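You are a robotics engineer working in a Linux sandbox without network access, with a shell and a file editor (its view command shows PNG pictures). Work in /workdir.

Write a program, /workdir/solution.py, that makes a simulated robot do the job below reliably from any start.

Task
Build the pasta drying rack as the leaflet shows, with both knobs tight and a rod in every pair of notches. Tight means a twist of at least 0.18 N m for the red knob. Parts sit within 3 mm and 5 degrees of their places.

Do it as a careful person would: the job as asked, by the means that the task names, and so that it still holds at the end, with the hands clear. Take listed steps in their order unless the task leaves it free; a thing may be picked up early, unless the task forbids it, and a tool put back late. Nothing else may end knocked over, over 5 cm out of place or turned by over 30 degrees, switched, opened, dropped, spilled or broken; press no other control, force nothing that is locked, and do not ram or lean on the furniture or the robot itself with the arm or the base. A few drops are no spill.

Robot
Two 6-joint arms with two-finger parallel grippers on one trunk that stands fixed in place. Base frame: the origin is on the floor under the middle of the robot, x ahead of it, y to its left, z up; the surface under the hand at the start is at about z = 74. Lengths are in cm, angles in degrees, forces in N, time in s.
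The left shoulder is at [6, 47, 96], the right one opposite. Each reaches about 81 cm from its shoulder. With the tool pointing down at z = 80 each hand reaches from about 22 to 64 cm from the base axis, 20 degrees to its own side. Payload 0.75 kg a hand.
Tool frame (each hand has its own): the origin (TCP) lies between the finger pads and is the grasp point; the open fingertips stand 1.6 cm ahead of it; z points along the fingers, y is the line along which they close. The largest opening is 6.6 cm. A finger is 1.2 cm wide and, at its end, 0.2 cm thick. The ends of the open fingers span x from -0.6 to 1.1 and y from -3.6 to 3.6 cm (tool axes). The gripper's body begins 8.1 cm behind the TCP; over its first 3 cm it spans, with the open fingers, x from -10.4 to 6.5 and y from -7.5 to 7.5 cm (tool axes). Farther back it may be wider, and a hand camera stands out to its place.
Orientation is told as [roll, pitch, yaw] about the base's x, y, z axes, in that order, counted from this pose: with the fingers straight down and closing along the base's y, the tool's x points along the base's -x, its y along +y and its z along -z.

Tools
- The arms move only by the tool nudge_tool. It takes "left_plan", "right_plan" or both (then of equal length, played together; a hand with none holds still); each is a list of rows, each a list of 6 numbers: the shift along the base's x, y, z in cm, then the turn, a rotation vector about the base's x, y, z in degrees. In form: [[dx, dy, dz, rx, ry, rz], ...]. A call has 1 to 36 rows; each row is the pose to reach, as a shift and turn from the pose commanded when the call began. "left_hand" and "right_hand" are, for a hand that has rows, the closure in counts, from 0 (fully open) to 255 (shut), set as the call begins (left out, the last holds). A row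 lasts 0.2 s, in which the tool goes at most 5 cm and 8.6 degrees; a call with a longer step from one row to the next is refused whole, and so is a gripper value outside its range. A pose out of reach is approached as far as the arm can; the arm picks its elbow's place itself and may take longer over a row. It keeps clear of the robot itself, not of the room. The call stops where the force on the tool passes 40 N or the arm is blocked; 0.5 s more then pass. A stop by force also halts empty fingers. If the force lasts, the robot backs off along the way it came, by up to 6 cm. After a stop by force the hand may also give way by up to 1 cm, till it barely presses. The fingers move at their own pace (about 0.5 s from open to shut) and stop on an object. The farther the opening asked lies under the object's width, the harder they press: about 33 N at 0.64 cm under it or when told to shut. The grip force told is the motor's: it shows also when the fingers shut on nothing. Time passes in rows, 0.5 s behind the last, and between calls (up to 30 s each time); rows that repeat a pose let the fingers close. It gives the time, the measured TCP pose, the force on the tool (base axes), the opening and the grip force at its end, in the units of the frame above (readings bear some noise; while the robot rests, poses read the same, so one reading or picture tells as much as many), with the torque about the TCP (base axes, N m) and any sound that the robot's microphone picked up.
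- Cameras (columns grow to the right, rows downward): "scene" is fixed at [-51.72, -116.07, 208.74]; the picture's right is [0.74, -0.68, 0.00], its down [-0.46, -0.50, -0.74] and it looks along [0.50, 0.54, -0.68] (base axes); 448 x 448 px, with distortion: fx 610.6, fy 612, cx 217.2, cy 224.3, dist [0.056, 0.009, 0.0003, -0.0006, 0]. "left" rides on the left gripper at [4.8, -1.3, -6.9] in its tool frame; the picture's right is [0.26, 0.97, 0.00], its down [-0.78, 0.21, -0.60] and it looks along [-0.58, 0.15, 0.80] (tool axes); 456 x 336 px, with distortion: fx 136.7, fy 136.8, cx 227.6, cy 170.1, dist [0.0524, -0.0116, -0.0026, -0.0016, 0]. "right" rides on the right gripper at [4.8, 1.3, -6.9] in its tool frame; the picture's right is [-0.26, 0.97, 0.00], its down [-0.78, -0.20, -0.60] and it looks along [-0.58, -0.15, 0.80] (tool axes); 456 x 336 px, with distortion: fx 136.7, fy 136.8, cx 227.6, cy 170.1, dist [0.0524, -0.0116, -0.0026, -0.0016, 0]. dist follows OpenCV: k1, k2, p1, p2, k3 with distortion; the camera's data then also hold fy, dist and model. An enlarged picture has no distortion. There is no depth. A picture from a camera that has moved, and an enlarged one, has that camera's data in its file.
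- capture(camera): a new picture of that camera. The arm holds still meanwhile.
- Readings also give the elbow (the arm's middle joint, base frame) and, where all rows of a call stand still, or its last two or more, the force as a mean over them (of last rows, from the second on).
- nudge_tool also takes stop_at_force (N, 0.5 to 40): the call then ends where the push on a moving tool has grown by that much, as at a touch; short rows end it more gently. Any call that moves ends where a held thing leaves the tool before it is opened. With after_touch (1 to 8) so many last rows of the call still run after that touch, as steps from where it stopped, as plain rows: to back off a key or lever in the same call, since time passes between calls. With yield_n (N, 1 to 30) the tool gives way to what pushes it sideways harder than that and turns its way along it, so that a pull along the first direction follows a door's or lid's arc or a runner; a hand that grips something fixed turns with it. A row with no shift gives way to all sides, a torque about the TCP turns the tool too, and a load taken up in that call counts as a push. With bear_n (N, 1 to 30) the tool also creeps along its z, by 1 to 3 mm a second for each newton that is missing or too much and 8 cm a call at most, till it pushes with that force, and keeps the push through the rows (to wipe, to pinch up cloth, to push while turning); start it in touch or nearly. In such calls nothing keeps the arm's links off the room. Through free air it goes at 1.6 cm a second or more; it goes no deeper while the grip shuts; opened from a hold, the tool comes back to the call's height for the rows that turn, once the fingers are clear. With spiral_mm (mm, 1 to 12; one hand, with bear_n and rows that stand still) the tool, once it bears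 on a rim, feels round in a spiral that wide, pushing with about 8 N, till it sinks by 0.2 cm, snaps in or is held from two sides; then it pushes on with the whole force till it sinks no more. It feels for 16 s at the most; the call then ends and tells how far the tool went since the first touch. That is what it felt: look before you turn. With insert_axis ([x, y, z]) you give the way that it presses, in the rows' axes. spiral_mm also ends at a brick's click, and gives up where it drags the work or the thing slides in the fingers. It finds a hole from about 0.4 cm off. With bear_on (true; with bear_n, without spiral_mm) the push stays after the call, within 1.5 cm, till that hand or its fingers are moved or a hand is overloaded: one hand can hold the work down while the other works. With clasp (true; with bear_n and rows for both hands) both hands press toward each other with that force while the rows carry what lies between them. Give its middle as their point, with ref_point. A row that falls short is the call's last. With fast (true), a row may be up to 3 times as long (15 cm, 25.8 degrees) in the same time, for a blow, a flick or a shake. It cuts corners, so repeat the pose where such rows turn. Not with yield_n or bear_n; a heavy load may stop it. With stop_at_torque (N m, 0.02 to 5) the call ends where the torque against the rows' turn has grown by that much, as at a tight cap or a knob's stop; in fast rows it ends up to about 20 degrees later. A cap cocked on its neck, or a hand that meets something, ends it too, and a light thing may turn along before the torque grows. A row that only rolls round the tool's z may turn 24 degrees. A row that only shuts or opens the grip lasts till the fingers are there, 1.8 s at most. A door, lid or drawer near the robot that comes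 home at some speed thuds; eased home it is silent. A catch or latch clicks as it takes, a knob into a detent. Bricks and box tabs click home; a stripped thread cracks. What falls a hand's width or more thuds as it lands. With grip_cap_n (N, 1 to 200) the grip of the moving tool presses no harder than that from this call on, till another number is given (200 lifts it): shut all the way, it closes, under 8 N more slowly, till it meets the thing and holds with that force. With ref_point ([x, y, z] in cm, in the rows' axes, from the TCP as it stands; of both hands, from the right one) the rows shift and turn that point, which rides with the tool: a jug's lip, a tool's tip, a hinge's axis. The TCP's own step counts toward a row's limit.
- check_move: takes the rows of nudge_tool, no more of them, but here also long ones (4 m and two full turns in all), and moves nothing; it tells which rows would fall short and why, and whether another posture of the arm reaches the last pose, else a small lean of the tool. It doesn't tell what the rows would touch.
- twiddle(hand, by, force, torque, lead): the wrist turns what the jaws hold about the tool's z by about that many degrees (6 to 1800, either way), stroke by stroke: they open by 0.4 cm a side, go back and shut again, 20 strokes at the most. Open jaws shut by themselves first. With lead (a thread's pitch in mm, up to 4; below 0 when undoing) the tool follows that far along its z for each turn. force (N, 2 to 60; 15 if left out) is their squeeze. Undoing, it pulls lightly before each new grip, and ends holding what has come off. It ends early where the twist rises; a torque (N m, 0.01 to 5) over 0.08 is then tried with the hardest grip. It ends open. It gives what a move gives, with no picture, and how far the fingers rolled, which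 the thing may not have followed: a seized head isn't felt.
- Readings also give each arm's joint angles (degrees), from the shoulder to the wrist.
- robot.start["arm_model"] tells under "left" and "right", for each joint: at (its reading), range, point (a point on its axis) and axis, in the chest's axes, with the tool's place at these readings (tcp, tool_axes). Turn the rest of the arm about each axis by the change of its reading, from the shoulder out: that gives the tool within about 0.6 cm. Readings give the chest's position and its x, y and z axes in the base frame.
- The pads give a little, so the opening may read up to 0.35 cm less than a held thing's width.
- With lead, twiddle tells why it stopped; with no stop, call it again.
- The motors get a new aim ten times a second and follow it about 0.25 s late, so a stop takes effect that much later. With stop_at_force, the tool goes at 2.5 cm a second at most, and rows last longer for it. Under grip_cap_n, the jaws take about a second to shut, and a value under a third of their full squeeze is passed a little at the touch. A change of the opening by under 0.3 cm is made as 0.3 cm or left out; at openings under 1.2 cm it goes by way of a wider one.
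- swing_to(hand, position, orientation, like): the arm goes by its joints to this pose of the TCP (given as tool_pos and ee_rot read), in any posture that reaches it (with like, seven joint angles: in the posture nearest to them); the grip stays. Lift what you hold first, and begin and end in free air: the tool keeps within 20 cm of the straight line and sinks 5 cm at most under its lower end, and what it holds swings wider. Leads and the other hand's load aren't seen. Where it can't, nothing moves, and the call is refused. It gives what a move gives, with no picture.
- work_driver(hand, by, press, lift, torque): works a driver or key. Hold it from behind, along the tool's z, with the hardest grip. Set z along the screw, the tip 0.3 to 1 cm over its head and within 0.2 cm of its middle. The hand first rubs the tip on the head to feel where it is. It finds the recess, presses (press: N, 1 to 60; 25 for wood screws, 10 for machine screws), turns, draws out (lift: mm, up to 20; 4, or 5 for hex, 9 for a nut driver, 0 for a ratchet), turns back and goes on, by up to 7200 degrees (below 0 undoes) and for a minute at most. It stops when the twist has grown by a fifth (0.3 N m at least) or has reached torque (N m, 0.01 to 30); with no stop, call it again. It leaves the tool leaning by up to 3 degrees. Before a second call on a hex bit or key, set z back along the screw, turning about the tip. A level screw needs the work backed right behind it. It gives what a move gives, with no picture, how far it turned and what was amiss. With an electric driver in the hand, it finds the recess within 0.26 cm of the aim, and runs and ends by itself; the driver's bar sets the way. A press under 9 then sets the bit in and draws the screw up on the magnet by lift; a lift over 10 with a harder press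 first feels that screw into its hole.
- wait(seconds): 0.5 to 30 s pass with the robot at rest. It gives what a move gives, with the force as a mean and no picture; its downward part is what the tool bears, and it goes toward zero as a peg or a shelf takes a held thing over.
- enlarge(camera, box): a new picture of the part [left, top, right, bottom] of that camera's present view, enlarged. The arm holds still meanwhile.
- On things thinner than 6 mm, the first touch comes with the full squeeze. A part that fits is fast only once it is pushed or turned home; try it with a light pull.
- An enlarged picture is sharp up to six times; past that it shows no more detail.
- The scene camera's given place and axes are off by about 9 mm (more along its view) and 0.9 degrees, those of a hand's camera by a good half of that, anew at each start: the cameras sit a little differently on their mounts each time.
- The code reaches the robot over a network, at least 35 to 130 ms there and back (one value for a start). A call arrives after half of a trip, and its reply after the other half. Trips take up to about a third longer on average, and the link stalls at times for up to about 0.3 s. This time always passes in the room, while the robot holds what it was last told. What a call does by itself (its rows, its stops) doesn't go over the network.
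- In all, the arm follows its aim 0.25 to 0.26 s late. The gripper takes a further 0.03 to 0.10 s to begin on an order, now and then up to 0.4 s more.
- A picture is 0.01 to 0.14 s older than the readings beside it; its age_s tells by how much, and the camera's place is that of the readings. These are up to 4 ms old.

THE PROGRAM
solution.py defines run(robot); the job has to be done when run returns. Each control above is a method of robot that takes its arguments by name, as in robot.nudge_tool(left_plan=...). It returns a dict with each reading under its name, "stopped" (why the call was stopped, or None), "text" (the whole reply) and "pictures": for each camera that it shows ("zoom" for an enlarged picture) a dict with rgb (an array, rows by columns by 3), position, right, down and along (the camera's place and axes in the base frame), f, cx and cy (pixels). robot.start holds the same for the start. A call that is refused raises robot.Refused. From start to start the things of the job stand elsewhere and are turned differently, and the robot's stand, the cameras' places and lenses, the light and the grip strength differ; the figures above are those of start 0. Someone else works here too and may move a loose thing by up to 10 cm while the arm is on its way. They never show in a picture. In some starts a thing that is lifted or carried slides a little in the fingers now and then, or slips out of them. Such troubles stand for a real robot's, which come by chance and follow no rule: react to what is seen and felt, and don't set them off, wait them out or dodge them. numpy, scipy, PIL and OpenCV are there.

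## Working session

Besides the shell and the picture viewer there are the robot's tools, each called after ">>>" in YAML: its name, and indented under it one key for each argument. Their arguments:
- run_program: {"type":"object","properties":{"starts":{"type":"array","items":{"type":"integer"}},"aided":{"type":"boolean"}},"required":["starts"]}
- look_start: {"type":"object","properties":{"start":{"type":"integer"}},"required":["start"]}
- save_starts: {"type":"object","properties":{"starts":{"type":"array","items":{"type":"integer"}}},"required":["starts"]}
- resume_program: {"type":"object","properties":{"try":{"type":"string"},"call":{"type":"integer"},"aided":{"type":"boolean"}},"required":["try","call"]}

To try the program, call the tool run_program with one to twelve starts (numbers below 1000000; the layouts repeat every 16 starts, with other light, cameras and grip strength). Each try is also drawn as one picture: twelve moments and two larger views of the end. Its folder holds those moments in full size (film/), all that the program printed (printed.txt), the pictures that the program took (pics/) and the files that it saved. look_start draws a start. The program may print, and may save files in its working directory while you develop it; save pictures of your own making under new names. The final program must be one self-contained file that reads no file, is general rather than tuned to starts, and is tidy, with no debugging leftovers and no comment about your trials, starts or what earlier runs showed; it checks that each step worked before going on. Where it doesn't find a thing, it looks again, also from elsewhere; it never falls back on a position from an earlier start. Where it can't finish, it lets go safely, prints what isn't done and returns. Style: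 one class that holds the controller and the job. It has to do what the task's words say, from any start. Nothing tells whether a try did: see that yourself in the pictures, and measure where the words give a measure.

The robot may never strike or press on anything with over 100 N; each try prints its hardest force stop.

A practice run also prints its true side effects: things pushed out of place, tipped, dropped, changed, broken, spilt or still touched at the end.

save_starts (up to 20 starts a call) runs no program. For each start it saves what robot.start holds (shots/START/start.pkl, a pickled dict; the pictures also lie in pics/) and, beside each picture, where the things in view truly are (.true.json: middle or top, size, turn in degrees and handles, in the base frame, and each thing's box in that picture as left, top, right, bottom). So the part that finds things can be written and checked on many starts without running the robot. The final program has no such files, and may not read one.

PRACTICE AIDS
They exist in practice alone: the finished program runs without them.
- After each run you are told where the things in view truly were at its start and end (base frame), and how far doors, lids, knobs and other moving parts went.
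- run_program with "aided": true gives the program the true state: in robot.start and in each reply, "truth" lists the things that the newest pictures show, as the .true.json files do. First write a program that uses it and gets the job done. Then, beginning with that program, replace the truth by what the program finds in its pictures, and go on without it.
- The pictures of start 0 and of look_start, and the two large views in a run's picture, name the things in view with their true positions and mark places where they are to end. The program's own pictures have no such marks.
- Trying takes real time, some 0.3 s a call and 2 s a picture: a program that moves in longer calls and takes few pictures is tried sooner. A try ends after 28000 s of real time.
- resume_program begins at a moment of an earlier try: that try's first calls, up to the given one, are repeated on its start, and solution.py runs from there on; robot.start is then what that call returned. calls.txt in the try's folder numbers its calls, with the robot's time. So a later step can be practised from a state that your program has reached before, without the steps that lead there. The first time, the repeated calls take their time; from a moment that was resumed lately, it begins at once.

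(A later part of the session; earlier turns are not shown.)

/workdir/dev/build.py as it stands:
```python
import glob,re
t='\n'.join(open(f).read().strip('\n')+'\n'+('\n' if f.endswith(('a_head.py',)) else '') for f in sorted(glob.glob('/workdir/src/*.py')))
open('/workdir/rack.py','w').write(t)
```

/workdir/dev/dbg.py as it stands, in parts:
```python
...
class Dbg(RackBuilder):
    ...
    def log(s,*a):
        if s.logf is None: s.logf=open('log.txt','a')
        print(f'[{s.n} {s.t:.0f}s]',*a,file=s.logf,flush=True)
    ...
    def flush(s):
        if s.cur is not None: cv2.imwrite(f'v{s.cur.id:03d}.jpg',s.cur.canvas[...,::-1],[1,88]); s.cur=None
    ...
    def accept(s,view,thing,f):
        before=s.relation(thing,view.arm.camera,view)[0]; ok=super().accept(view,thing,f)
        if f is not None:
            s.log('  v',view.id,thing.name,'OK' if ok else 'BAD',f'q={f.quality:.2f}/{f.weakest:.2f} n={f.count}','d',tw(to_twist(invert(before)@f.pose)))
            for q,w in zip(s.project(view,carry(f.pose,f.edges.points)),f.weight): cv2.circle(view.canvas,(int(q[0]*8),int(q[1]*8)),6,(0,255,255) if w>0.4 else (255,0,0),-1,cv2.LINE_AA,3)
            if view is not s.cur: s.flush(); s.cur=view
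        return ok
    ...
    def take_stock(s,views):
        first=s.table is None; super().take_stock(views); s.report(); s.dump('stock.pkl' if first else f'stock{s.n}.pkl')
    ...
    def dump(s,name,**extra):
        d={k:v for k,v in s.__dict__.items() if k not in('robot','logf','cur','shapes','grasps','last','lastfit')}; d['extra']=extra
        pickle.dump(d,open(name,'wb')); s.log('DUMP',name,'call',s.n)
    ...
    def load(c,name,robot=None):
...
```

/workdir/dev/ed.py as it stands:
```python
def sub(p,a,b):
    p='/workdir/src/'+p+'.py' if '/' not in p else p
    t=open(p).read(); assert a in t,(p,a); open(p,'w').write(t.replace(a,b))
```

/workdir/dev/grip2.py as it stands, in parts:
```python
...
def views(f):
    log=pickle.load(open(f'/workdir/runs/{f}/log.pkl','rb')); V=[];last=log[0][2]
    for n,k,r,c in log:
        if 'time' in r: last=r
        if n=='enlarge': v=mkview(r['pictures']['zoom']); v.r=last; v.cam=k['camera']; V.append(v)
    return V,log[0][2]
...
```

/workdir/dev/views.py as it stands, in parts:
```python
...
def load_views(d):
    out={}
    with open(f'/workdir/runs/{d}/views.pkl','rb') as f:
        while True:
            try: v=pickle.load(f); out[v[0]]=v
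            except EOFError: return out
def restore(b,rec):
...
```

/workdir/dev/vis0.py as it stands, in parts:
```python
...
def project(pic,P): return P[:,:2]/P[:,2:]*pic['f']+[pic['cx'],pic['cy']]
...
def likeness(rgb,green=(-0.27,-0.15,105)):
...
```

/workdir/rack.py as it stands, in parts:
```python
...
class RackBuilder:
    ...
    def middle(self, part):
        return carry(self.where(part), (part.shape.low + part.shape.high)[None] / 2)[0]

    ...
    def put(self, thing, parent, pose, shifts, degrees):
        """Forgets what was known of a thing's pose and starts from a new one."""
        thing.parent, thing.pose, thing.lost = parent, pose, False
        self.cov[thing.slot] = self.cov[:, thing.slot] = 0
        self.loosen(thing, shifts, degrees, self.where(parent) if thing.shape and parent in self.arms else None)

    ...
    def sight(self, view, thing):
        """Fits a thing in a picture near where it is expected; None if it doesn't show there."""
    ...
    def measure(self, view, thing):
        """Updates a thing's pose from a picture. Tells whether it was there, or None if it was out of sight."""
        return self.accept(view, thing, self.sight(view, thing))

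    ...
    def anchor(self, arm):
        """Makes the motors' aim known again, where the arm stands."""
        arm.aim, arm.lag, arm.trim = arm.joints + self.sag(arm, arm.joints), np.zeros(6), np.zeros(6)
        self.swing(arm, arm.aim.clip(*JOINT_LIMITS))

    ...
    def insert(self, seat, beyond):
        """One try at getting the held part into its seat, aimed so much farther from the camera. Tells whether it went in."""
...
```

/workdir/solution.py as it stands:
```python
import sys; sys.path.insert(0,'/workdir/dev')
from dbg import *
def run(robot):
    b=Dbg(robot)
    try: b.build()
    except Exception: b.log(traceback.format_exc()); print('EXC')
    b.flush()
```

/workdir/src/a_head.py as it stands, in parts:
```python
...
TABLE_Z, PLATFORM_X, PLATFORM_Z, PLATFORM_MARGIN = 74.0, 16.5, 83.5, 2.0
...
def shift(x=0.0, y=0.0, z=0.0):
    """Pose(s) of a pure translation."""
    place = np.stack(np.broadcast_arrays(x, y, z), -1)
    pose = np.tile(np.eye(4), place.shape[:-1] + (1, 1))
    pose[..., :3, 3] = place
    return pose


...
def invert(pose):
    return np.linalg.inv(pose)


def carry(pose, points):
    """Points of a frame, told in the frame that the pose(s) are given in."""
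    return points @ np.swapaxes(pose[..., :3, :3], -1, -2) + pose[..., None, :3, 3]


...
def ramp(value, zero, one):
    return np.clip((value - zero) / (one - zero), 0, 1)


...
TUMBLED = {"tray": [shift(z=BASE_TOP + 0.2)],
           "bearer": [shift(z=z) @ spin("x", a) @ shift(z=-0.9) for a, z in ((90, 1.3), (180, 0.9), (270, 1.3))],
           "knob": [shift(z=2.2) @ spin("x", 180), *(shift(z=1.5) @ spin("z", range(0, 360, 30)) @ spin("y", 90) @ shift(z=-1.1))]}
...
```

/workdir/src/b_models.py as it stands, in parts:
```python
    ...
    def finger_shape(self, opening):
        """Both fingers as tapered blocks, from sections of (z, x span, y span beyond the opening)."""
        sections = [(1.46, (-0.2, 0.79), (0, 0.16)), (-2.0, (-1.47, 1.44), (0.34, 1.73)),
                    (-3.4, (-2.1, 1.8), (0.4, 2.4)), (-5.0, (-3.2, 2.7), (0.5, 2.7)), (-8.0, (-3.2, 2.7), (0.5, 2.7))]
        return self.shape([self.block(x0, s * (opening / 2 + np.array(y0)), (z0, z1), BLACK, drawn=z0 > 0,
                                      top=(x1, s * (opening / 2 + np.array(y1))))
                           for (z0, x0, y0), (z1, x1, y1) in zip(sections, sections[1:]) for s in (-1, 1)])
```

View /tmp/m.png

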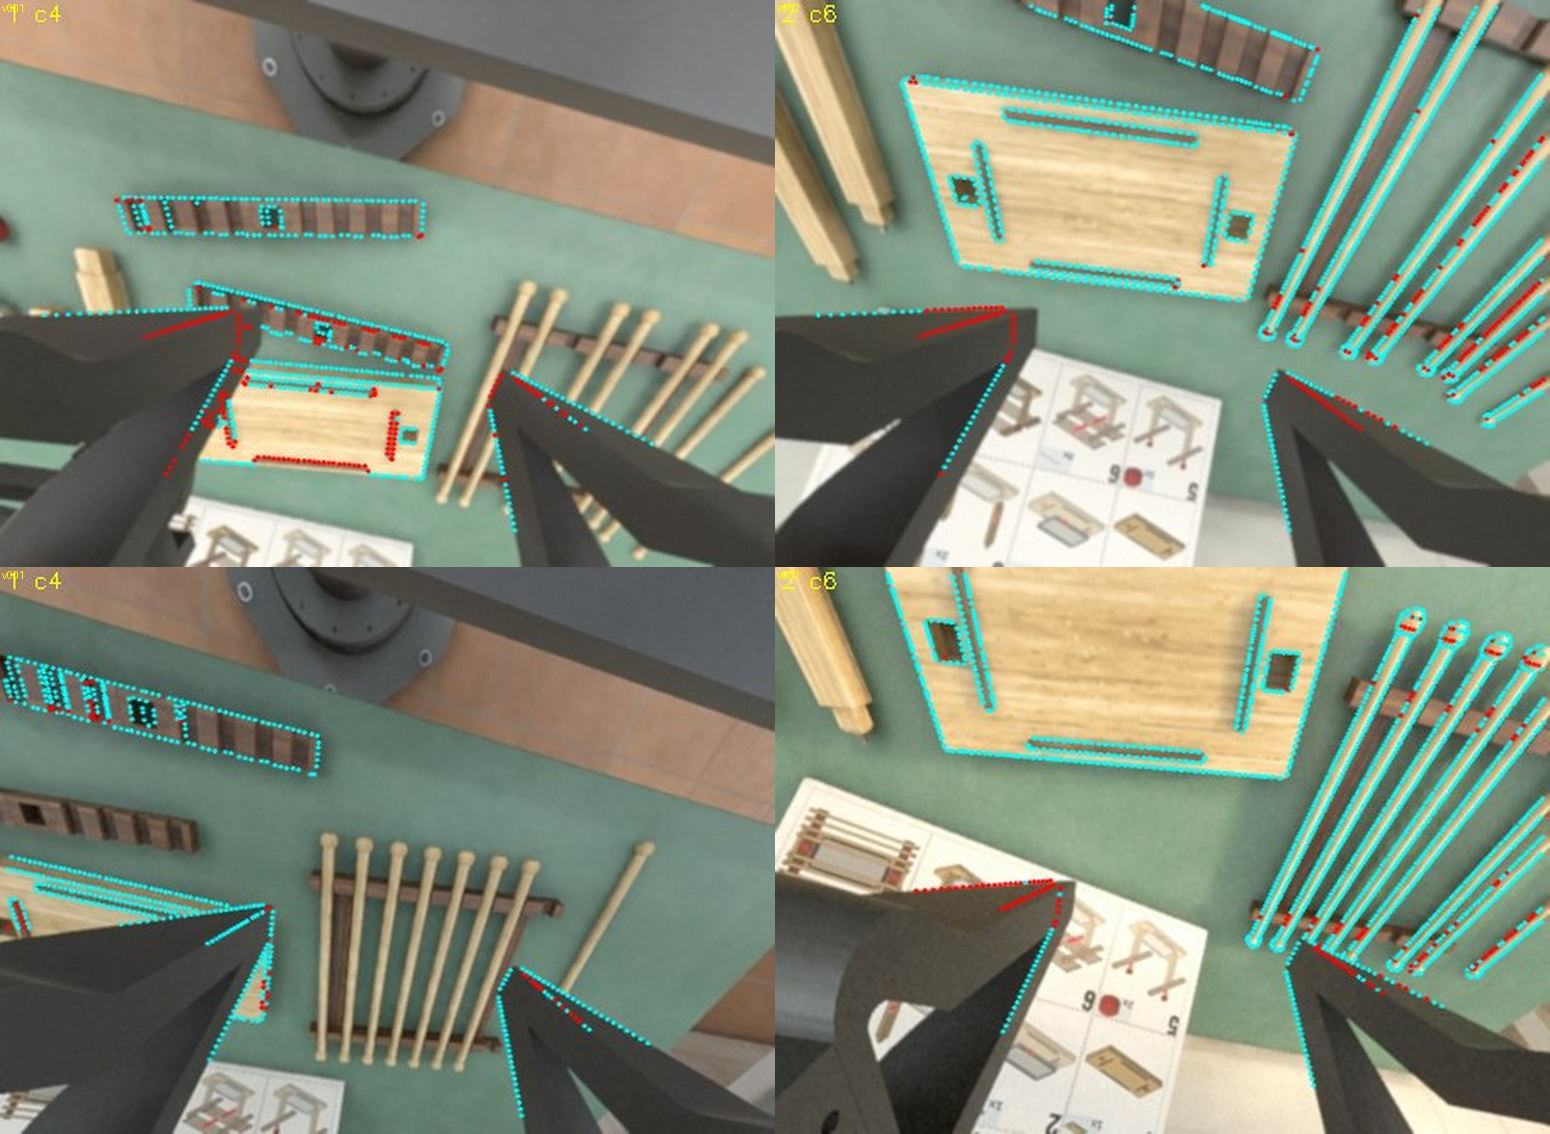

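```bash
cd /workdir; cat src/e_state.py src/b_init.py; cat dev/views.py; grep -n "def finger\|def hand_shape" -A16 src/b_models.py; grep -n "def photograph" -A28 src/f_motion.py
```

```text
    # ------------------------------------------------------------------ what is known: the Kalman filter

    def add(self, name, kind):
        """A thing with six unknowns: an arm's joint offsets, or else its pose on its parent."""
        size = len(self.cov)
        self.cov = np.pad(self.cov, (0, 6))
        self.things.append(SimpleNamespace(name=name, kind=kind, shape=self.shapes.get(kind), parent=None, pose=np.eye(4),
                                           slot=slice(size, size + 6), seat=None, lost=kind in self.shapes, fallen=False, spot=None))
        return self.things[-1]

    def where(self, thing, view=None):
        """Pose in the base frame, now or when a picture was taken."""
        if thing is None:
            return np.eye(4)
        if thing.kind == "arm":
            return self.forward(thing.name, (view.joints[thing.name] if view else thing.joints) + thing.bias)
        return self.where(thing.parent, view) @ thing.pose

    def middle(self, part):
        return carry(self.where(part), (part.shape.low + part.shape.high)[None] / 2)[0]

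    def relation(self, thing, frame, view=None):
        """Pose of a thing in another's frame, and its derivative by all unknowns."""
        pose, slope = self.where(thing, view), np.zeros((6, len(self.cov)))
        for link, sign in ((thing, 1), (frame, -1)):
            while link:
                if link.kind == "arm":
                    joints = (view.joints[link.name] if view else link.joints) + link.bias
                    slope[:, link.slot] += sign * self.joint_twists(link.name, joints, pose)
                else:
                    slope[:, link.slot] += sign * adjoint(invert(pose) @ self.where(link, view))
                link = link.parent
        return invert(self.where(frame, view)) @ pose, slope

    def loosen(self, thing, shifts, degrees, frame=None):
        """Allows for a thing having moved, along and about the axes of a frame (or the base's, at its middle)."""
        pose = self.where(thing)
        if frame is None:
            frame = shift(*self.middle(thing)) if thing.shape else pose
        lever = adjoint(invert(pose) @ frame)
        self.cov[thing.slot, thing.slot] += lever @ variance(shifts, degrees) @ lever.T

    def put(self, thing, parent, pose, shifts, degrees):
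        """Forgets what was known of a thing's pose and starts from a new one."""
        thing.parent, thing.pose, thing.lost = parent, pose, False
        self.cov[thing.slot] = self.cov[:, thing.slot] = 0
        self.loosen(thing, shifts, degrees, self.where(parent) if thing.shape and parent in self.arms else None)

    def attach(self, thing, parent):
        """From now on the thing rides on another parent; None is the table."""
        change = np.eye(len(self.cov))
        thing.pose, change[thing.slot] = self.relation(thing, parent)
        thing.parent, self.cov = parent, change @ self.cov @ change.T

    def correct(self, thing, frame, seen, information, gradient=0, view=None):
        """Iterated Kalman update from a measured pose of a thing in another's frame."""
        applied = np.zeros(len(self.cov))
        for _ in range(2):
            pose, slope = self.relation(thing, frame, view)
            spread = self.cov @ slope.T
            gain = spread @ np.linalg.inv(np.eye(6) + information @ slope @ spread)
            step = gain @ (information @ (to_twist(invert(pose) @ seen) + slope @ applied) + gradient) - applied
            applied += step
            for each in self.things:
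                if each.kind == "arm":
                    each.bias = each.bias + step[each.slot]
                else:
                    each.pose = each.pose @ to_pose(step[each.slot])
        self.cov = self.cov - gain @ information @ spread.T
        self.cov = (self.cov + self.cov.T) / 2

    # ------------------------------------------------------------------ looking

    def photograph(self, arm, points=None):
        """An enlarged picture of the given points, or else of all that lies ahead of the fingers."""
        low, high = np.array([78, 0]), np.array([378, 220])
        if points is not None:
            pixels = self.project(arm.lens, carry(invert(self.where(arm.camera)), points))
            low, high = np.clip([pixels.min(0) - 8, pixels.max(0) + 8], 0, PICTURE)
        size = np.clip(((high - low) / PICTURE).max(), 1 / 5, 1) * PICTURE
        corner = np.clip((low + high - size) / 2, 0, PICTURE - size)
        picture = self.call("enlarge", camera=arm.name, box=[int(v) for v in (*corner, *(corner + size))])["pictures"]["zoom"]
        image = cv2.GaussianBlur(picture["rgb"].astype(np.float32), (0, 0), 0.6)
        tints = self.tints(image)
        tints = tints[np.abs(tints - arm.usual_green)[:, :2].max(1) < 0.1]
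        if len(tints) > 2000:
            arm.green = np.median(tints, 0)
        return SimpleNamespace(arm=arm, image=image, green=arm.green, focal=picture["f"], size=np.array(image.shape[1::-1]),
                               centre=np.array([picture["cx"], picture["cy"]]),
                               joints={each.name: each.joints for each in self.arms})

    def scene(self, view, things):
        """Shapes of things with their poses in a picture's camera."""
        back = invert(self.where(view.arm.camera, view))
        return [(thing.shape, back @ self.where(thing, view)) for thing in things if thing.shape and not thing.lost]

    def sight(self, view, thing):
        """Fits a thing in a picture near where it is expected; None if it doesn't show there."""
        guess, slope = self.relation(thing, view.arm.camera, view)
        own = adjoint(shift(*(thing.shape.low + thing.shape.high) / 2))
        noise = own @ variance(0.012, 0.08) @ own.T
        if view.arm not in (thing, thing.parent):
            lever = adjoint(invert(guess) @ invert(view.arm.camera.pose))
            noise += lever @ variance(0.025, 0.08) @ lever.T
        others = self.scene(view, [each for each in self.things if each is not thing])
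        fit = self.fit(view, thing.shape, guess, slope @ self.cov @ slope.T + 4 * noise, others)
        if fit:
            damping = np.linalg.inv(np.eye(6) + fit.information @ noise)
            fit.information, fit.gradient = damping @ fit.information, damping @ fit.gradient
        return fit

    def measure(self, view, thing):
        """Updates a thing's pose from a picture. Tells whether it was there, or None if it was out of sight."""
        return self.accept(view, thing, self.sight(view, thing))

    def accept(self, view, thing, fit):
        if fit and fit.quality > 0.42:
            self.correct(thing, view.arm.camera, fit.pose, fit.information, fit.gradient, view)
        return fit and fit.quality > 0.42

    def follow(self, view, moves):
        """Measures things that may have moved by about so much, or now and then by much more. `moves` are for `loosen`."""
        known, best = self.cov, None
        for scale in (1, 5, 15):
            self.cov = known.copy()
            for thing, shifts, degrees, frame in moves:
                self.loosen(thing, np.multiply(shifts, scale), np.multiply(degrees, scale), frame)
            fits = [self.sight(view, move[0]) for move in moves]
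            ratings = [fit.quality + 0.5 * min(fit.weakest, 0.5) for fit in fits if fit]
            rating = sum(ratings) - 0.05 * np.log(scale) * len(ratings) ** 0.5
            if best is None or rating > best[0]:
                best = rating, fits, self.cov
            if min(ratings, default=1) > 0.92:
                break
        self.cov = best[2]
        return [self.accept(view, moves[0][0], best[1][0])] + [self.measure(view, move[0]) for move in moves[1:]]

    def track(self, view, thing, shifts, degrees, frame=None):
        return self.follow(view, [(thing, shifts, degrees, frame)])[0]
class RackBuilder:
    """Finds the parts, plans and drives both arms, and does the job."""

    def __init__(self, robot):
        self.robot = robot
        self.random = np.random.default_rng(1)
        self.shapes = self.part_shapes()
        self.grasps = self.part_grasps()
        self.things, self.cov = [], np.zeros((0, 0))
        self.right, self.left = self.arms = [self.add(name, "arm") for name in HANDS]
        for arm in self.arms:
            arm.bias, arm.lag, arm.load = np.zeros(6), np.zeros(6), None
            self.cov[arm.slot, arm.slot] = np.diag(np.radians([0.7, 0.3, 0.3, 2.2, 2.2, 2.2]) ** 2)
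        self.note(robot.start)
        for arm in self.arms:
            picture = robot.start["pictures"][arm.name]
            axes = Rotation.from_matrix(np.column_stack([picture[key] for key in ("right", "down", "along")]))
            place = to_pose(np.r_[picture["position"], axes.as_rotvec()])
            tints = self.tints(picture["rgb"][20:170, 100:356])
            arm.green = arm.usual_green = np.median(tints[tints[:, 0] < np.percentile(tints[:, 0], 40)], 0)
            arm.lens = SimpleNamespace(focal=picture["f"], centre=np.array([picture["cx"], picture["cy"]]))
            arm.camera = self.add(f"{arm.name} camera", "camera")
            self.put(arm.camera, arm, invert(self.where(arm)) @ place, 0.4, 0.6)
        self.parts = [self.add(f"{kind} {i + 1}", kind) for kind, count in PART_COUNTS.items() for i in range(count)]
        self.base = self.parts[0]
        self.seats = self.rack_seats()
        self.table, self.to_leaflet, self.to_rest = None, np.full(MAP_X.shape, 99.0), np.full(MAP_X.shape, 99.0)
        self.reserved = np.zeros(MAP_X.shape, bool)
        self.stalls = 0

from dbg import *
def load_views(d):
    out={}
    with open(f'/workdir/runs/{d}/views.pkl','rb') as f:
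        while True:
            try: v=pickle.load(f); out[v[0]]=v
            except EOFError: return out
def restore(b,rec):
    id,arm,image,green,focal,centre,joints,cov,states=rec
    by={t.name:t for t in b.things}
    for t,(pose,parent,lost,bias,opening) in zip(b.things,states):
        t.pose=pose; t.parent=by.get(parent); t.lost=lost
        if t.kind=='arm': t.bias=bias; t.opening=opening; t.shape=b.finger_shape(opening); t.joints=joints[t.name]
    for a in b.arms: a.load=next((p for p in b.parts if p.parent is a),None)
    b.cov=cov.astype(float)
    v=SimpleNamespace(arm=by[arm],image=image.astype(np.float32),green=green,focal=focal,centre=centre,joints=joints,size=np.array(image.shape[1::-1]),id=id,canvas=np.clip(255*(image/255)**0.8,0,255).astype(np.uint8))
    return v
def rectify(b,v,frame,xr,zr,ppc=100,step=0.5):
    X,Z=np.meshgrid(np.arange(*xr,1/ppc),np.arange(zr[1],zr[0],-1/ppc))
    P=np.stack([X,0*X,Z],-1)
    px=b.project(v,carry(invert(b.where(v.arm.camera,v))@frame,P)).astype(np.float32)
    im=cv2.remap(v.canvas,px,None,cv2.INTER_CUBIC)
    for x in np.arange(np.ceil(xr[0]/step)*step,xr[1],step):
        c=int((x-xr[0])*ppc); im[::4,c]=(0,255,255); cv2.putText(im,f'{x:g}',(c+1,10),0,0.33,(255,255,0))
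    for z in np.arange(np.ceil(zr[0]/step)*step,zr[1],step):
        r=min(int((zr[1]-z)*ppc),len(im)-1); im[r,::4]=(0,255,255); cv2.putText(im,f'{z:g}',(0,r-1),0,0.33,(255,255,0))
    return im[...,::-1]
63:    def finger_shape(self, opening):
64-        """Both fingers as tapered blocks, from sections of (z, x span, y span beyond the opening)."""
65-        sections = [(1.46, (-0.2, 0.79), (0, 0.16)), (-2.0, (-1.47, 1.44), (0.34, 1.73)),
66-                    (-3.4, (-2.1, 1.8), (0.4, 2.4)), (-5.0, (-3.2, 2.7), (0.5, 2.7)), (-8.0, (-3.2, 2.7), (0.5, 2.7))]
67-        return self.shape([self.block(x0, s * (opening / 2 + np.array(y0)), (z0, z1), BLACK, drawn=z0 > 0,
68-                                      top=(x1, s * (opening / 2 + np.array(y1))))
69-                           for (z0, x0, y0), (z1, x1, y1) in zip(sections, sections[1:]) for s in (-1, 1)])
```

```bash
cd /workdir/dev; ls -la ../runs/*/views.pkl | wc -l; cat > /tmp/e.py <<'E'
from ed import sub
sub('i_grasp','''part.lost, part.fallen = True, part.fallen or self.middle(part)[2] > TABLE_Z + 3''','''part.lost, part.fallen = True, bool(part.fallen or self.middle(part)[2] > TABLE_Z + 3)''')
sub('h_survey','''TUMBLED.get(part.kind, []) * part.fallen''','''(TUMBLED.get(part.kind, []) if part.fallen else [])''')
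sub('h_survey','''    def survey(self, offset=0.0):''','''    def calibrate(self, arm, views):
        """Finds how a camera sits on its mount from the outline of the fingers, starting with the best of many fits."""
        given, fits = arm.camera.pose, []
        for arm.camera.pose in shift(0, np.array([-0.5, 0, 0.5]), 0) @ given:
            fits += [(view, self.sight(view, arm)) for view in views]
        arm.camera.pose = given
        best, fit = max(fits, key=lambda pair: pair[1].quality + pair[1].weakest if pair[1] else 0)
        self.accept(best, arm, fit)
        for view in views:
            if view is not best:
                self.measure(view, arm)

    def survey(self, offset=0.0):''')
sub('h_survey','''                if not arm.load:
                    self.measure(views[-1], arm)
''','''            if self.table is None:
                self.calibrate(arm, views[-len(stops):])
''')
E
PYTHONPATH=.:$PYTHONPATH python3 /tmp/e.py; python3 build.py; cat > survey_only.py <<'E'
import sys; sys.path.insert(0,'/workdir/dev')
from dbg import *
def run(robot):
    b=Dbg(robot)
    try:
        for arm in b.arms: b.anchor(arm)
        b.dump('init.pkl'); b.take_stock(b.survey())
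    except Exception: b.log(traceback.format_exc()); print('EXC')
    b.flush()
    print(' '.join(l.split('q=')[1][:9] for l in open('log.txt') if ' left OK' in l or ' right OK' in l or ' left BAD' in l or ' right BAD' in l), b.left.camera.pose[:3,3], b.right.camera.pose[:3,3])
E
cp survey_only.py ../solution.py
```

```text
29
```

>>> run_program:
  starts: [50,60,61,57]
  aided: true

```text
start 50: the program ran to its end; ended at 21 s after 22 calls; force stops 0; side effects: none; picture: runs/054_start50/film.png
truly, at the start (base frame, cm): rack base middle [58.6, -6.7, 75.5], turned 87.0 degrees; flour tray middle [50.6, -48.8, 74.9], turned 166.0 degrees; square upright middle [53.2, -25.7, 75.3], turned -98.0 degrees; notched bearer middle [29.2, -9.8, 74.9], turned -94.0 degrees; square upright middle [51.8, -35.6, 75.3], turned -99.0 degrees; notched bearer middle [37.7, -11.2, 74.9], turned -85.0 degrees; drying rod middle [54.8, 45.4, 74.7], turned 171.0 degrees; drying rod middle [44.0, 34.5, 75.6], turned 0.0 degrees; drying rod middle [44.0, 31.3, 75.6], turned 0.0 degrees; drying rod middle [44.0, 28.1, 75.6], turned 0.0 degrees; drying rod middle [44.0, 24.9, 75.6], turned 0.0 degrees; drying rod middle [44.0, 21.7, 75.6], turned 0.0 degrees; drying rod middle [39.1, 11.4, 74.7], turned 0.0 degrees; drying rod middle [44.0, 15.3, 75.6], turned 0.0 degrees; red knob middle [46.0, -18.2, 75.1], turned 46.0 degrees; red knob middle [36.8, -34.1, 75.1], turned -7.0 degrees
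truly, at the end (base frame, cm): rack base middle [58.6, -6.7, 75.5], turned 87.0 degrees; flour tray middle [50.6, -48.8, 74.9], turned 166.0 degrees; square upright middle [53.2, -25.7, 75.3], turned -98.0 degrees; notched bearer middle [29.2, -9.8, 74.9], turned -94.0 degrees; square upright middle [51.8, -35.6, 75.3], turned -99.0 degrees; notched bearer middle [37.7, -11.2, 74.9], turned -85.0 degrees; drying rod middle [54.8, 45.4, 74.7], turned 171.0 degrees; drying rod middle [44.0, 34.5, 75.6], turned 0.0 degrees; drying rod middle [44.0, 31.3, 75.6], turned 0.0 degrees; drying rod middle [44.0, 28.1, 75.6], turned 0.0 degrees; drying rod middle [44.0, 24.9, 75.6], turned 0.0 degrees; drying rod middle [44.0, 21.7, 75.6], turned 0.0 degrees; drying rod middle [39.1, 11.4, 74.7], turned 0.0 degrees; drying rod middle [44.0, 15.3, 75.6], turned 0.0 degrees; red knob middle [46.0, -18.2, 75.1], turned 46.0 degrees; red knob middle [36.8, -34.1, 75.1], turned -7.0 degrees
0.85/0.70 0.83/0.62 0.80/0.55 0.79/0.57 0.85/0.64 0.83/0.58 0.83/0.56 0.82/0.55 0.79/0.54 0.80/0.54 [ 3.64 -0.67 -5.37] [ 5.    1.25 -6.76]

start 60: the program ran to its end; ended at 24 s after 22 calls; force stops 0; side effects: none; picture: runs/054_start60/film.png
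truly, at the start (base frame, cm): rack base middle [42.8, 6.9, 75.5], turned 101.0 degrees; flour tray middle [55.9, -34.8, 74.9], turned -27.0 degrees; square upright middle [42.9, -14.6, 75.3], turned -80.0 degrees; notched bearer middle [23.3, 6.5, 74.9], turned -86.0 degrees; square upright middle [43.0, -21.0, 75.3], turned -89.0 degrees; notched bearer middle [29.1, 6.2, 74.9], turned -94.0 degrees; drying rod middle [48.6, 48.8, 75.6], turned 4.0 degrees; drying rod middle [48.8, 45.6, 75.6], turned 4.0 degrees; drying rod middle [47.7, 57.0, 74.7], turned -175.0 degrees; drying rod middle [49.2, 39.2, 75.6], turned 4.0 degrees; drying rod middle [49.5, 36.0, 75.6], turned 4.0 degrees; drying rod middle [49.7, 32.8, 75.6], turned 4.0 degrees; drying rod middle [49.9, 29.7, 75.6], turned 4.0 degrees; drying rod middle [50.1, 26.5, 75.6], turned 4.0 degrees; red knob middle [24.8, -23.3, 75.1], turned 26.0 degrees; red knob middle [26.1, -12.3, 75.1], turned 76.0 degrees
truly, at the end (base frame, cm): rack base middle [42.8, 6.9, 75.5], turned 101.0 degrees; flour tray middle [55.9, -34.8, 74.9], turned -27.0 degrees; square upright middle [42.9, -14.6, 75.3], turned -80.0 degrees; notched bearer middle [23.3, 6.5, 74.9], turned -86.0 degrees; square upright middle [43.0, -21.0, 75.3], turned -89.0 degrees; notched bearer middle [29.1, 6.2, 74.9], turned -94.0 degrees; drying rod middle [48.6, 48.8, 75.6], turned 4.0 degrees; drying rod middle [48.8, 45.6, 75.6], turned 4.0 degrees; drying rod middle [47.7, 57.0, 74.7], turned -175.0 degrees; drying rod middle [49.2, 39.2, 75.6], turned 4.0 degrees; drying rod middle [49.5, 36.0, 75.6], turned 4.0 degrees; drying rod middle [49.7, 32.8, 75.6], turned 4.0 degrees; drying rod middle [49.9, 29.7, 75.6], turned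 4.0 degrees; drying rod middle [50.1, 26.5, 75.6], turned 4.0 degrees; red knob middle [24.8, -23.3, 75.1], turned 26.0 degrees; red knob middle [26.1, -12.3, 75.1], turned 76.0 degrees
0.70/0.39 0.64/0.48 0.57/0.23 0.55/0.27 0.82/0.63 0.67/0.23 0.78/0.55 0.81/0.56 0.63/0.25 0.81/0.54 [ 4.51 -1.58 -7.82] [ 4.8   1.57 -6.72]

start 61: the program ran to its end; ended at 23 s after 22 calls; force stops 0; side effects: none; picture: runs/054_start61/film.png
truly, at the start (base frame, cm): rack base middle [49.5, 6.9, 75.5], turned -84.0 degrees; flour tray middle [50.8, -30.6, 74.9], turned -4.0 degrees; square upright middle [45.8, -14.1, 75.3], turned -86.0 degrees; notched bearer middle [29.1, 1.4, 74.9], turned -79.0 degrees; square upright middle [52.6, -19.8, 75.3], turned -85.0 degrees; notched bearer middle [38.2, 6.8, 74.9], turned -92.0 degrees; drying rod middle [44.0, 47.7, 75.6], turned 0.0 degrees; drying rod middle [44.0, 44.5, 75.6], turned 0.0 degrees; drying rod middle [47.2, 52.5, 74.7], turned -4.0 degrees; drying rod middle [44.0, 38.1, 75.6], turned 0.0 degrees; drying rod middle [44.0, 34.9, 75.6], turned 0.0 degrees; drying rod middle [49.7, 60.6, 74.7], turned -7.0 degrees; drying rod middle [44.0, 28.5, 75.6], turned 0.0 degrees; drying rod middle [44.0, 25.3, 75.6], turned 0.0 degrees; red knob middle [35.2, -24.3, 75.1], turned -25.0 degrees; red knob middle [36.9, -35.6, 75.1], turned -135.0 degrees
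truly, at the end (base frame, cm): rack base middle [49.5, 6.9, 75.5], turned -84.0 degrees; flour tray middle [50.8, -30.6, 74.9], turned -4.0 degrees; square upright middle [45.8, -14.1, 75.3], turned -86.0 degrees; notched bearer middle [29.1, 1.4, 74.9], turned -79.0 degrees; square upright middle [52.6, -19.8, 75.3], turned -85.0 degrees; notched bearer middle [38.2, 6.8, 74.9], turned -92.0 degrees; drying rod middle [44.0, 47.7, 75.6], turned 0.0 degrees; drying rod middle [44.0, 44.5, 75.6], turned 0.0 degrees; drying rod middle [47.2, 52.5, 74.7], turned -4.0 degrees; drying rod middle [44.0, 38.1, 75.6], turned 0.0 degrees; drying rod middle [44.0, 34.9, 75.6], turned 0.0 degrees; drying rod middle [49.7, 60.6, 74.7], turned -7.0 degrees; drying rod middle [44.0, 28.5, 75.6], turned 0.0 degrees; drying rod middle [44.0, 25.3, 75.6], turned 0.0 degrees; red knob middle [35.2, -24.3, 75.1], turned -25.0 degrees; red knob middle [36.9, -35.6, 75.1], turned -135.0 degrees
0.71/0.58 0.67/0.38 0.66/0.38 0.68/0.32 0.82/0.66 0.73/0.38 0.81/0.57 0.65/0.26 0.80/0.56 0.78/0.51 [ 4.48 -1.06 -7.86] [ 4.31  1.05 -7.08]

start 57: the program ran to its end; ended at 23 s after 22 calls; force stops 0; side effects: none; picture: runs/054_start57/film.png
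truly, at the start (base frame, cm): rack base middle [41.0, -2.1, 75.5], turned -92.0 degrees; flour tray middle [66.5, -40.6, 74.9], turned -130.0 degrees; square upright middle [43.3, -21.8, 75.3], turned -89.0 degrees; notched bearer middle [24.3, 1.7, 74.9], turned -97.0 degrees; square upright middle [38.2, -28.6, 75.3], turned -84.0 degrees; notched bearer middle [30.8, -1.0, 74.9], turned -90.0 degrees; drying rod middle [37.7, 42.7, 75.6], turned -6.0 degrees; drying rod middle [34.8, 49.3, 74.7], turned 175.0 degrees; drying rod middle [37.0, 36.3, 75.6], turned -6.0 degrees; drying rod middle [36.7, 33.2, 75.6], turned -6.0 degrees; drying rod middle [36.3, 30.0, 75.6], turned -6.0 degrees; drying rod middle [36.0, 26.8, 75.6], turned -6.0 degrees; drying rod middle [35.7, 23.6, 75.6], turned -6.0 degrees; drying rod middle [35.3, 20.4, 75.6], turned -6.0 degrees; red knob middle [24.2, -37.8, 75.1], turned 158.0 degrees; red knob middle [45.2, -48.0, 75.1], turned -121.0 degrees
truly, at the end (base frame, cm): rack base middle [41.0, -2.1, 75.5], turned -92.0 degrees; flour tray middle [66.5, -40.6, 74.9], turned -130.0 degrees; square upright middle [43.3, -21.8, 75.3], turned -89.0 degrees; notched bearer middle [24.3, 1.7, 74.9], turned -97.0 degrees; square upright middle [38.2, -28.6, 75.3], turned -84.0 degrees; notched bearer middle [30.8, -1.0, 74.9], turned -90.0 degrees; drying rod middle [37.7, 42.7, 75.6], turned -6.0 degrees; drying rod middle [34.8, 49.3, 74.7], turned 175.0 degrees; drying rod middle [37.0, 36.3, 75.6], turned -6.0 degrees; drying rod middle [36.7, 33.2, 75.6], turned -6.0 degrees; drying rod middle [36.3, 30.0, 75.6], turned -6.0 degrees; drying rod middle [36.0, 26.8, 75.6], turned -6.0 degrees; drying rod middle [35.7,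 23.6, 75.6], turned -6.0 degrees; drying rod middle [35.3, 20.4, 75.6], turned -6.0 degrees; red knob middle [24.2, -37.8, 75.1], turned 158.0 degrees; red knob middle [45.2, -48.0, 75.1], turned -121.0 degrees
0.70/0.54 0.64/0.32 0.72/0.44 0.64/0.43 0.81/0.67 0.73/0.45 0.76/0.49 0.66/0.27 0.75/0.51 0.77/0.52 [ 3.83 -1.24 -6.88] [ 4.02  0.55 -6.26]
```

```bash
cd /workdir/dev; cat > /tmp/cal.py <<'E'
from views import *
import itertools
ims=[]
for d in sys.argv[1:]:
    os.chdir('/workdir/runs/'+d); b=Dbg.load('init.pkl'); b.logf=open('/dev/null','w'); R=load_views(d)
    for name,ids in (('left',[1,2,3,4]),('right',[5,6,7,8,9,10])):
        vs=[restore(b,R[i]) for i in ids]; restore(b,R[ids[0]]); arm=getattr(b,name); given=arm.camera.pose; res=[]
        for s in itertools.product((-0.7,0,0.7),repeat=3):
            arm.camera.pose=shift(*s)@given
            for v in vs[:3]:
                f=b.sight(v,arm)
                if f: res.append((f.quality+f.weakest,f.quality,f.weakest,v.id,s,invert(f.pose),f,v))
        arm.camera.pose=given
        res.sort(key=lambda r:-r[0]); print(d,name,'given',given[:3,3])
        for r in res[:3]: print('   %.2f %.2f'%r[1:3],r[3],r[4],r[5][:3,3],np.degrees(gap(given,r[5])[3:]))
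        if name=='left':
            f,v=res[0][6:]
            for q,w in zip(b.project(v,carry(f.pose,f.edges.points)),f.weight): cv2.circle(v.canvas,(int(q[0]*8),int(q[1]*8)),6,(0,255,255) if w>0.4 else (255,0,0),-1,cv2.LINE_AA,3)
            ims.append(cv2.resize(v.canvas[130:,:,::-1],None,fx=1.7,fy=1.7))
cv2.imwrite('/tmp/m.png',np.vstack([np.hstack(ims[:2]),np.hstack(ims[2:4])]))
E
PYTHONPATH=.:$PYTHONPATH python3 /tmp/cal.py 054_start50 054_start60 054_start61 054_start57
```

```text
054_start50 left given [ 4.74 -1.25 -6.91]
   0.85 0.70 1 (-0.7, 0.7, 0) [ 3.66 -0.64 -5.39] [-0.28  0.26 -0.09]
   0.85 0.70 1 (-0.7, 0, 0) [ 3.66 -0.65 -5.39] [-0.35  0.28 -0.14]
   0.85 0.70 1 (0, 0.7, 0) [ 3.66 -0.64 -5.39] [-0.27  0.24 -0.08]
054_start50 right given [ 4.83  1.3  -6.93]
   0.83 0.63 5 (0.7, -0.7, 0.7) [ 5.05  1.2  -6.72] [-0.33  0.3  -0.25]
   0.83 0.63 5 (0.7, 0, 0.7) [ 5.05  1.23 -6.71] [-0.21  0.3  -0.15]
   0.83 0.63 5 (0, -0.7, 0.7) [ 5.04  1.21 -6.72] [-0.31  0.35 -0.23]
054_start60 left given [ 4.87 -1.24 -6.89]
   0.64 0.47 1 (0, 0.7, 0) [ 4.47 -1.65 -7.69] [-0.1  -0.17  0.93]
   0.64 0.47 1 (-0.7, 0.7, -0.7) [ 4.46 -1.65 -7.71] [-0.07 -0.03  0.93]
   0.63 0.47 1 (-0.7, 0.7, 0) [ 4.46 -1.66 -7.69] [-0.15 -0.08  0.88]
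054_start60 right given [ 4.76  1.24 -6.95]
   0.81 0.63 7 (0, 0, 0.7) [ 4.83  1.61 -6.68] [-0.54  0.07 -0.15]
   0.81 0.63 7 (0, -0.7, 0.7) [ 4.83  1.58 -6.69] [-0.67  0.08 -0.24]
   0.81 0.63 7 (-0.7, -0.7, 0.7) [ 4.83  1.59 -6.69] [-0.64  0.12 -0.23]
054_start61 left given [ 4.76 -1.28 -6.85]
   0.68 0.40 1 (0, -0.7, 0) [ 4.51 -1.13 -7.86] [-0.33  0.09  0.03]
   0.68 0.40 1 (-0.7, -0.7, 0) [ 4.5  -1.13 -7.86] [-0.33  0.17  0.02]
   0.68 0.40 1 (0, 0, -0.7) [ 4.51 -1.09 -7.88] [-0.14  0.14  0.14]
054_start61 right given [ 4.82  1.33 -6.95]
   0.82 0.67 7 (0, 0, 0.7) [ 4.29  1.07 -7.08] [-0.23  0.17  0.06]
   0.82 0.67 7 (-0.7, 0, 0) [ 4.28  1.07 -7.09] [-0.24  0.25  0.05]
   0.82 0.66 7 (0, 0, 0) [ 4.29  1.07 -7.09] [-0.25  0.2   0.04]
054_start57 left given [ 4.83 -1.25 -6.9 ]
   0.70 0.56 1 (0, 0.7, -0.7) [ 3.85 -1.15 -6.93] [-0.24  0.22  0.26]
   0.70 0.55 1 (-0.7, 0, -0.7) [ 3.84 -1.18 -6.93] [-0.37  0.27  0.21]
   0.70 0.54 1 (-0.7, -0.7, 0.7) [ 3.85 -1.21 -6.9 ] [-0.56  0.19  0.1 ]
054_start57 right given [ 4.78  1.24 -6.92]
   0.81 0.68 7 (-0.7, -0.7, 0.7) [ 4.02  0.51 -6.28] [0.02 0.26 0.11]
   0.81 0.67 7 (-0.7, -0.7, 0) [ 4.02  0.51 -6.28] [0.02 0.28 0.1 ]
   0.81 0.68 7 (0, -0.7, 0) [ 4.02  0.51 -6.28] [0.01 0.24 0.1 ]
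```

View /tmp/m.png

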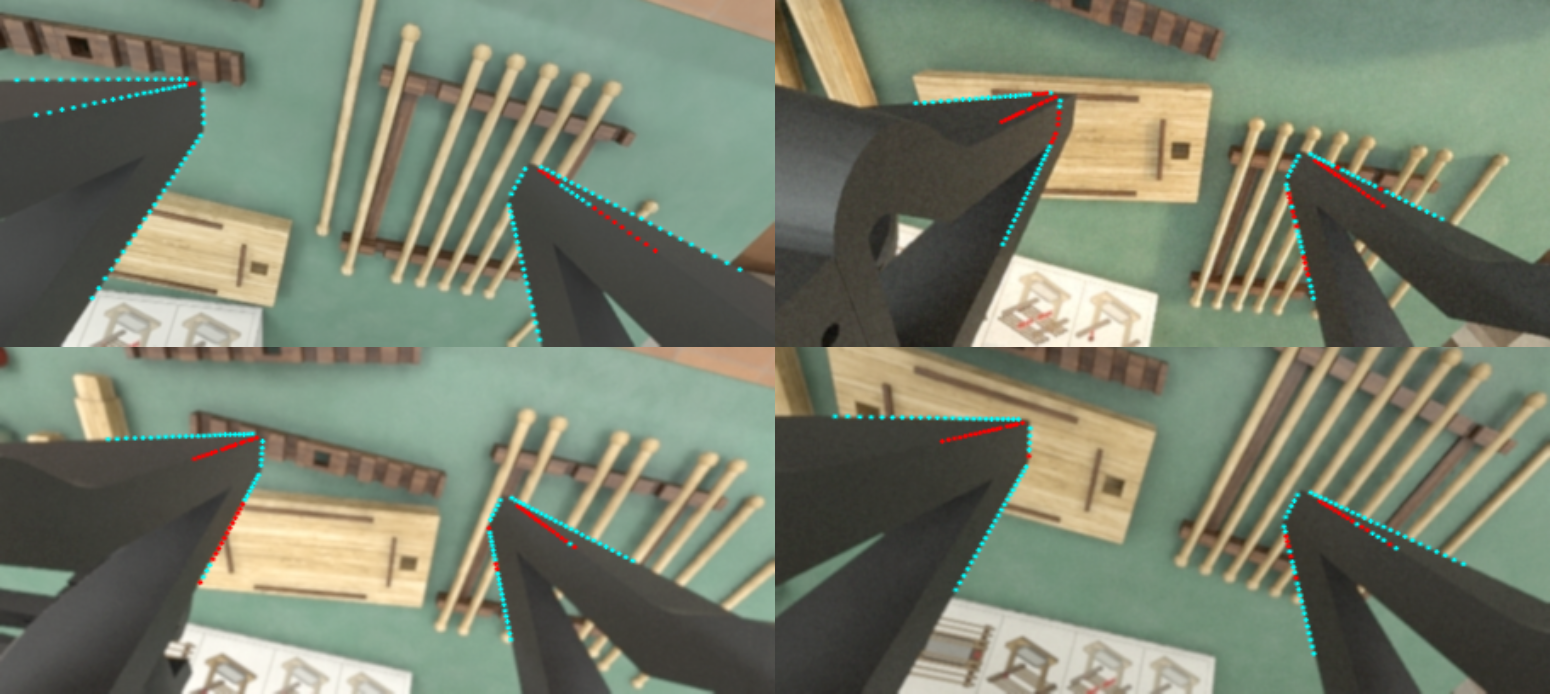

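```bash
cd /workdir/dev; cat > /tmp/cal2.py <<'E'
from views import *
import glob,re
rows=[]
for f in sorted(glob.glob('/workdir/runs/0[345]*/log.txt')):
    L=[l for l in open(f) if ' bias ' in l and 'cam' in l][:2]
    for l in L:
        name='left' if 'left bias' in l else 'right'; s=1 if name=='left' else -1
        p=np.array(l.split('cam [')[1].strip(' ]\n').split(),float)
        R=np.array([[0.26*s,0.97,0],[-0.78,0.21*s,-0.6],[-0.58,0.15*s,0.8]])
        rows.append((int(f.split('start')[1].split('/')[0]),s,*(R@(p-(4.8,-1.3*s,-6.9)))))
rows=np.array(list({r[:2]:r for r in rows}.values())); print(len(rows),rows[:,2:].mean(0),rows[:,2:].std(0),np.abs(rows[:,2:]).max(0))
ims=[]
for d in ('054_start60','054_start61'):
    os.chdir('/workdir/runs/'+d); b=Dbg.load('init.pkl'); R=load_views(d); v=restore(b,R[1])
    like=b.likeness(v.image,v.green)
    ims.append(np.hstack([v.canvas[130:,:,::-1],np.repeat((like[130:,:,BLACK:BLACK+1]*255).astype(np.uint8),3,2)]))
    print(v.green,[v.image[y,x].round() for x,y in ((160,205),(150,230),(100,230),(330,260),(100,200))])
cv2.imwrite('/tmp/m.png',cv2.resize(np.vstack(ims),None,fx=1.5,fy=1.5))
E
PYTHONPATH=.:$PYTHONPATH python3 /tmp/cal2.py
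```

```text
86 [-0.03  0.25 -0.1 ] [0.34 0.31 0.62] [0.97 0.88 1.99]
[ -0.23  -0.19 102.62] [array([67., 61., 48.], dtype=float32), array([24., 24., 26.], dtype=float32), array([53., 48., 39.], dtype=float32), array([40., 40., 35.], dtype=float32), array([43., 43., 36.], dtype=float32)]
[ -0.22  -0.15 135.14] [array([117., 145., 125.], dtype=float32), array([241., 209., 152.], dtype=float32), array([51., 49., 43.], dtype=float32), array([51., 50., 45.], dtype=float32), array([52., 50., 44.], dtype=float32)]
```

View /tmp/m.png

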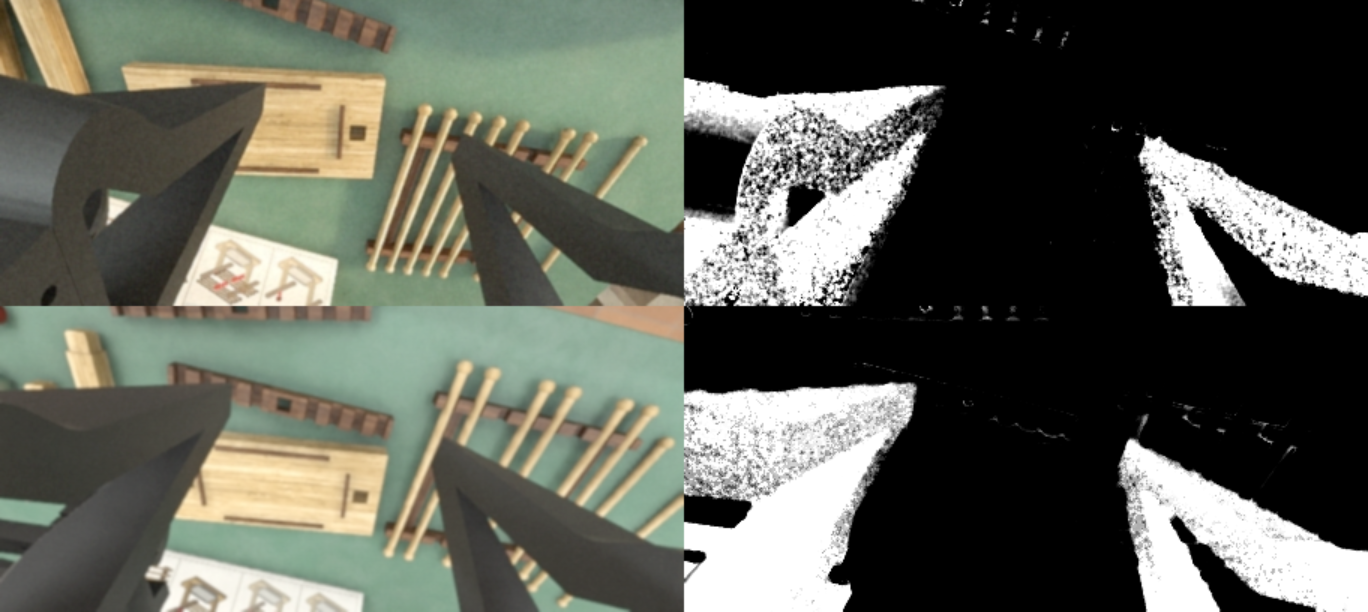

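```bash
cd /workdir/dev; grep -n "BLACK" ../src/*.py | cut -c1-140; cat > /tmp/cal3.py <<'E'
from views import *
import glob
from multiprocessing import Pool
def one(d):
    os.chdir('/workdir/runs/'+d); b=Dbg.load('/workdir/runs/054_start60/init.pkl'); b.logf=open('/dev/null','w'); R={}
    with open('views.pkl','rb') as f:
        for _ in range(10):
            try: v=pickle.load(f); R[v[0]]=v
            except EOFError: break
    if sorted(R)!=list(range(1,11)) or len(R[1][8])!=len(b.things): return None
    out=[]
    for name,ids in (('left',[1,2,3,4]),('right',[5,6,7,8,9,10])):
        vs=[restore(b,R[i]) for i in ids]; restore(b,R[1]); arm=getattr(b,name); arm.shape=b.finger_shape(6.6)
        b.put(arm.camera,arm,arm.camera.pose,eval(sys.argv[1]),0.6)
        b.calibrate(arm,vs); fs=[b.sight(v,arm) for v in vs]
        out.append((np.mean([f.quality for f in fs]),min(f.quality for f in fs),np.mean([f.weakest for f in fs]),*arm.camera.pose[:3,3]))
    return d,np.array(out).ravel()
ds=sorted({p.split('/')[3].split('start')[1]:p.split('/')[3] for p in sorted(glob.glob('/workdir/runs/*/views.pkl')) if os.path.exists(p.replace('views','stock'))}.values())
with Pool(4) as p: res=[r for r in p.map(one,ds) if r]
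for d,r in res: print(d,r)
print(np.mean([r for d,r in res],0))
E
PYTHONPATH=.:$PYTHONPATH python3 /tmp/cal3.py 0.4; cat > /tmp/e.py <<'E'
from ed import sub
sub('c_vision','''        black = grey * ramp(light, -0.3, -0.55)
''','''        black = ramp(np.abs(u), 0.18, 0.11) * ramp(v, -0.38, -0.28) * ramp(light, -0.25, -0.5)
''')
sub('b_init','''place, 0.4, 0.6)''','''place, (0.35, 0.35, 0.65), 0.6)''')
E
PYTHONPATH=.:$PYTHONPATH python3 /tmp/e.py; python3 build.py; PYTHONPATH=.:$PYTHONPATH python3 /tmp/cal3.py "(0.35,0.35,0.65)"
```

```text
../src/a_head.py:37:PINE, WALNUT, RED, STEEL, BLACK, ANY, GREEN = range(7)
../src/b_models.py:67:        return self.shape([self.block(x0, s * (opening / 2 + np.array(y0)), (z0, z1), BLACK, drawn=z0 > 0,
../src/c_vision.py:120:        if BLACK not in shape.materials:
../src/c_vision.py:121:            good &= (material != BLACK).all(0)
027_start20 [ 0.76  0.68  0.43  4.26 -1.33 -6.64  0.82  0.78  0.53  5.19  1.64 -7.01]
027_start21 [ 0.78  0.72  0.49  4.06 -0.97 -6.14  0.81  0.75  0.53  5.29  1.32 -7.4 ]
044_start49 [ 0.79  0.75  0.54  4.98 -0.85 -7.85  0.78  0.73  0.51  3.77  1.04 -6.11]
044_start52 [ 0.81  0.79  0.55  4.78 -1.18 -7.68  0.79  0.74  0.53  5.29  1.05 -7.51]
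044_start54 [ 0.74  0.65  0.46  5.04 -1.25 -7.82  0.78  0.67  0.47  3.96  1.83 -6.28]
053_start69 [ 0.81  0.8   0.54  5.14 -1.12 -6.96  0.79  0.74  0.53  4.92  1.65 -6.92]
054_start50 [ 0.82  0.79  0.56  3.65 -0.67 -5.37  0.82  0.79  0.54  5.04  1.21 -6.75]
054_start57 [ 0.67  0.63  0.43  3.84 -1.22 -6.9   0.75  0.66  0.47  4.01  0.53 -6.28]
054_start60 [ 0.61  0.55  0.35  4.47 -1.63 -7.76  0.75  0.63  0.44  4.84  1.55 -6.71]
054_start61 [ 0.68  0.67  0.41  4.5  -1.06 -7.87  0.76  0.65  0.47  4.29  1.03 -7.1 ]
[ 0.75  0.7   0.48  4.47 -1.13 -7.1   0.78  0.71  0.5   4.66  1.28 -6.81]
027_start20 [ 0.8   0.7   0.44  4.26 -1.33 -6.64  0.86  0.85  0.53  5.19  1.63 -7.02]
027_start21 [ 0.87  0.86  0.57  4.06 -0.97 -6.15  0.87  0.86  0.54  5.3   1.32 -7.4 ]
044_start49 [ 0.86  0.84  0.55  4.98 -0.85 -7.86  0.86  0.83  0.56  3.77  1.04 -6.1 ]
044_start52 [ 0.87  0.85  0.56  4.79 -1.17 -7.69  0.86  0.85  0.54  5.29  1.04 -7.52]
044_start54 [ 0.86  0.85  0.55  5.05 -1.24 -7.84  0.87  0.86  0.56  3.96  1.83 -6.28]
053_start69 [ 0.87  0.86  0.55  5.14 -1.12 -6.96  0.86  0.85  0.54  4.92  1.65 -6.92]
054_start50 [ 0.87  0.85  0.57  3.65 -0.67 -5.36  0.86  0.84  0.54  5.04  1.21 -6.75]
054_start57 [ 0.86  0.83  0.57  3.84 -1.21 -6.9   0.86  0.84  0.56  4.01  0.53 -6.28]
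054_start60 [ 0.82  0.8   0.55  4.61 -1.95 -8.33  0.86  0.84  0.54  4.84  1.54 -6.71]
054_start61 [ 0.86  0.83  0.56  4.5  -1.06 -7.88  0.86  0.84  0.55  4.29  1.02 -7.1 ]
[ 0.85  0.83  0.55  4.49 -1.16 -7.16  0.86  0.85  0.55  4.66  1.28 -6.81]
```

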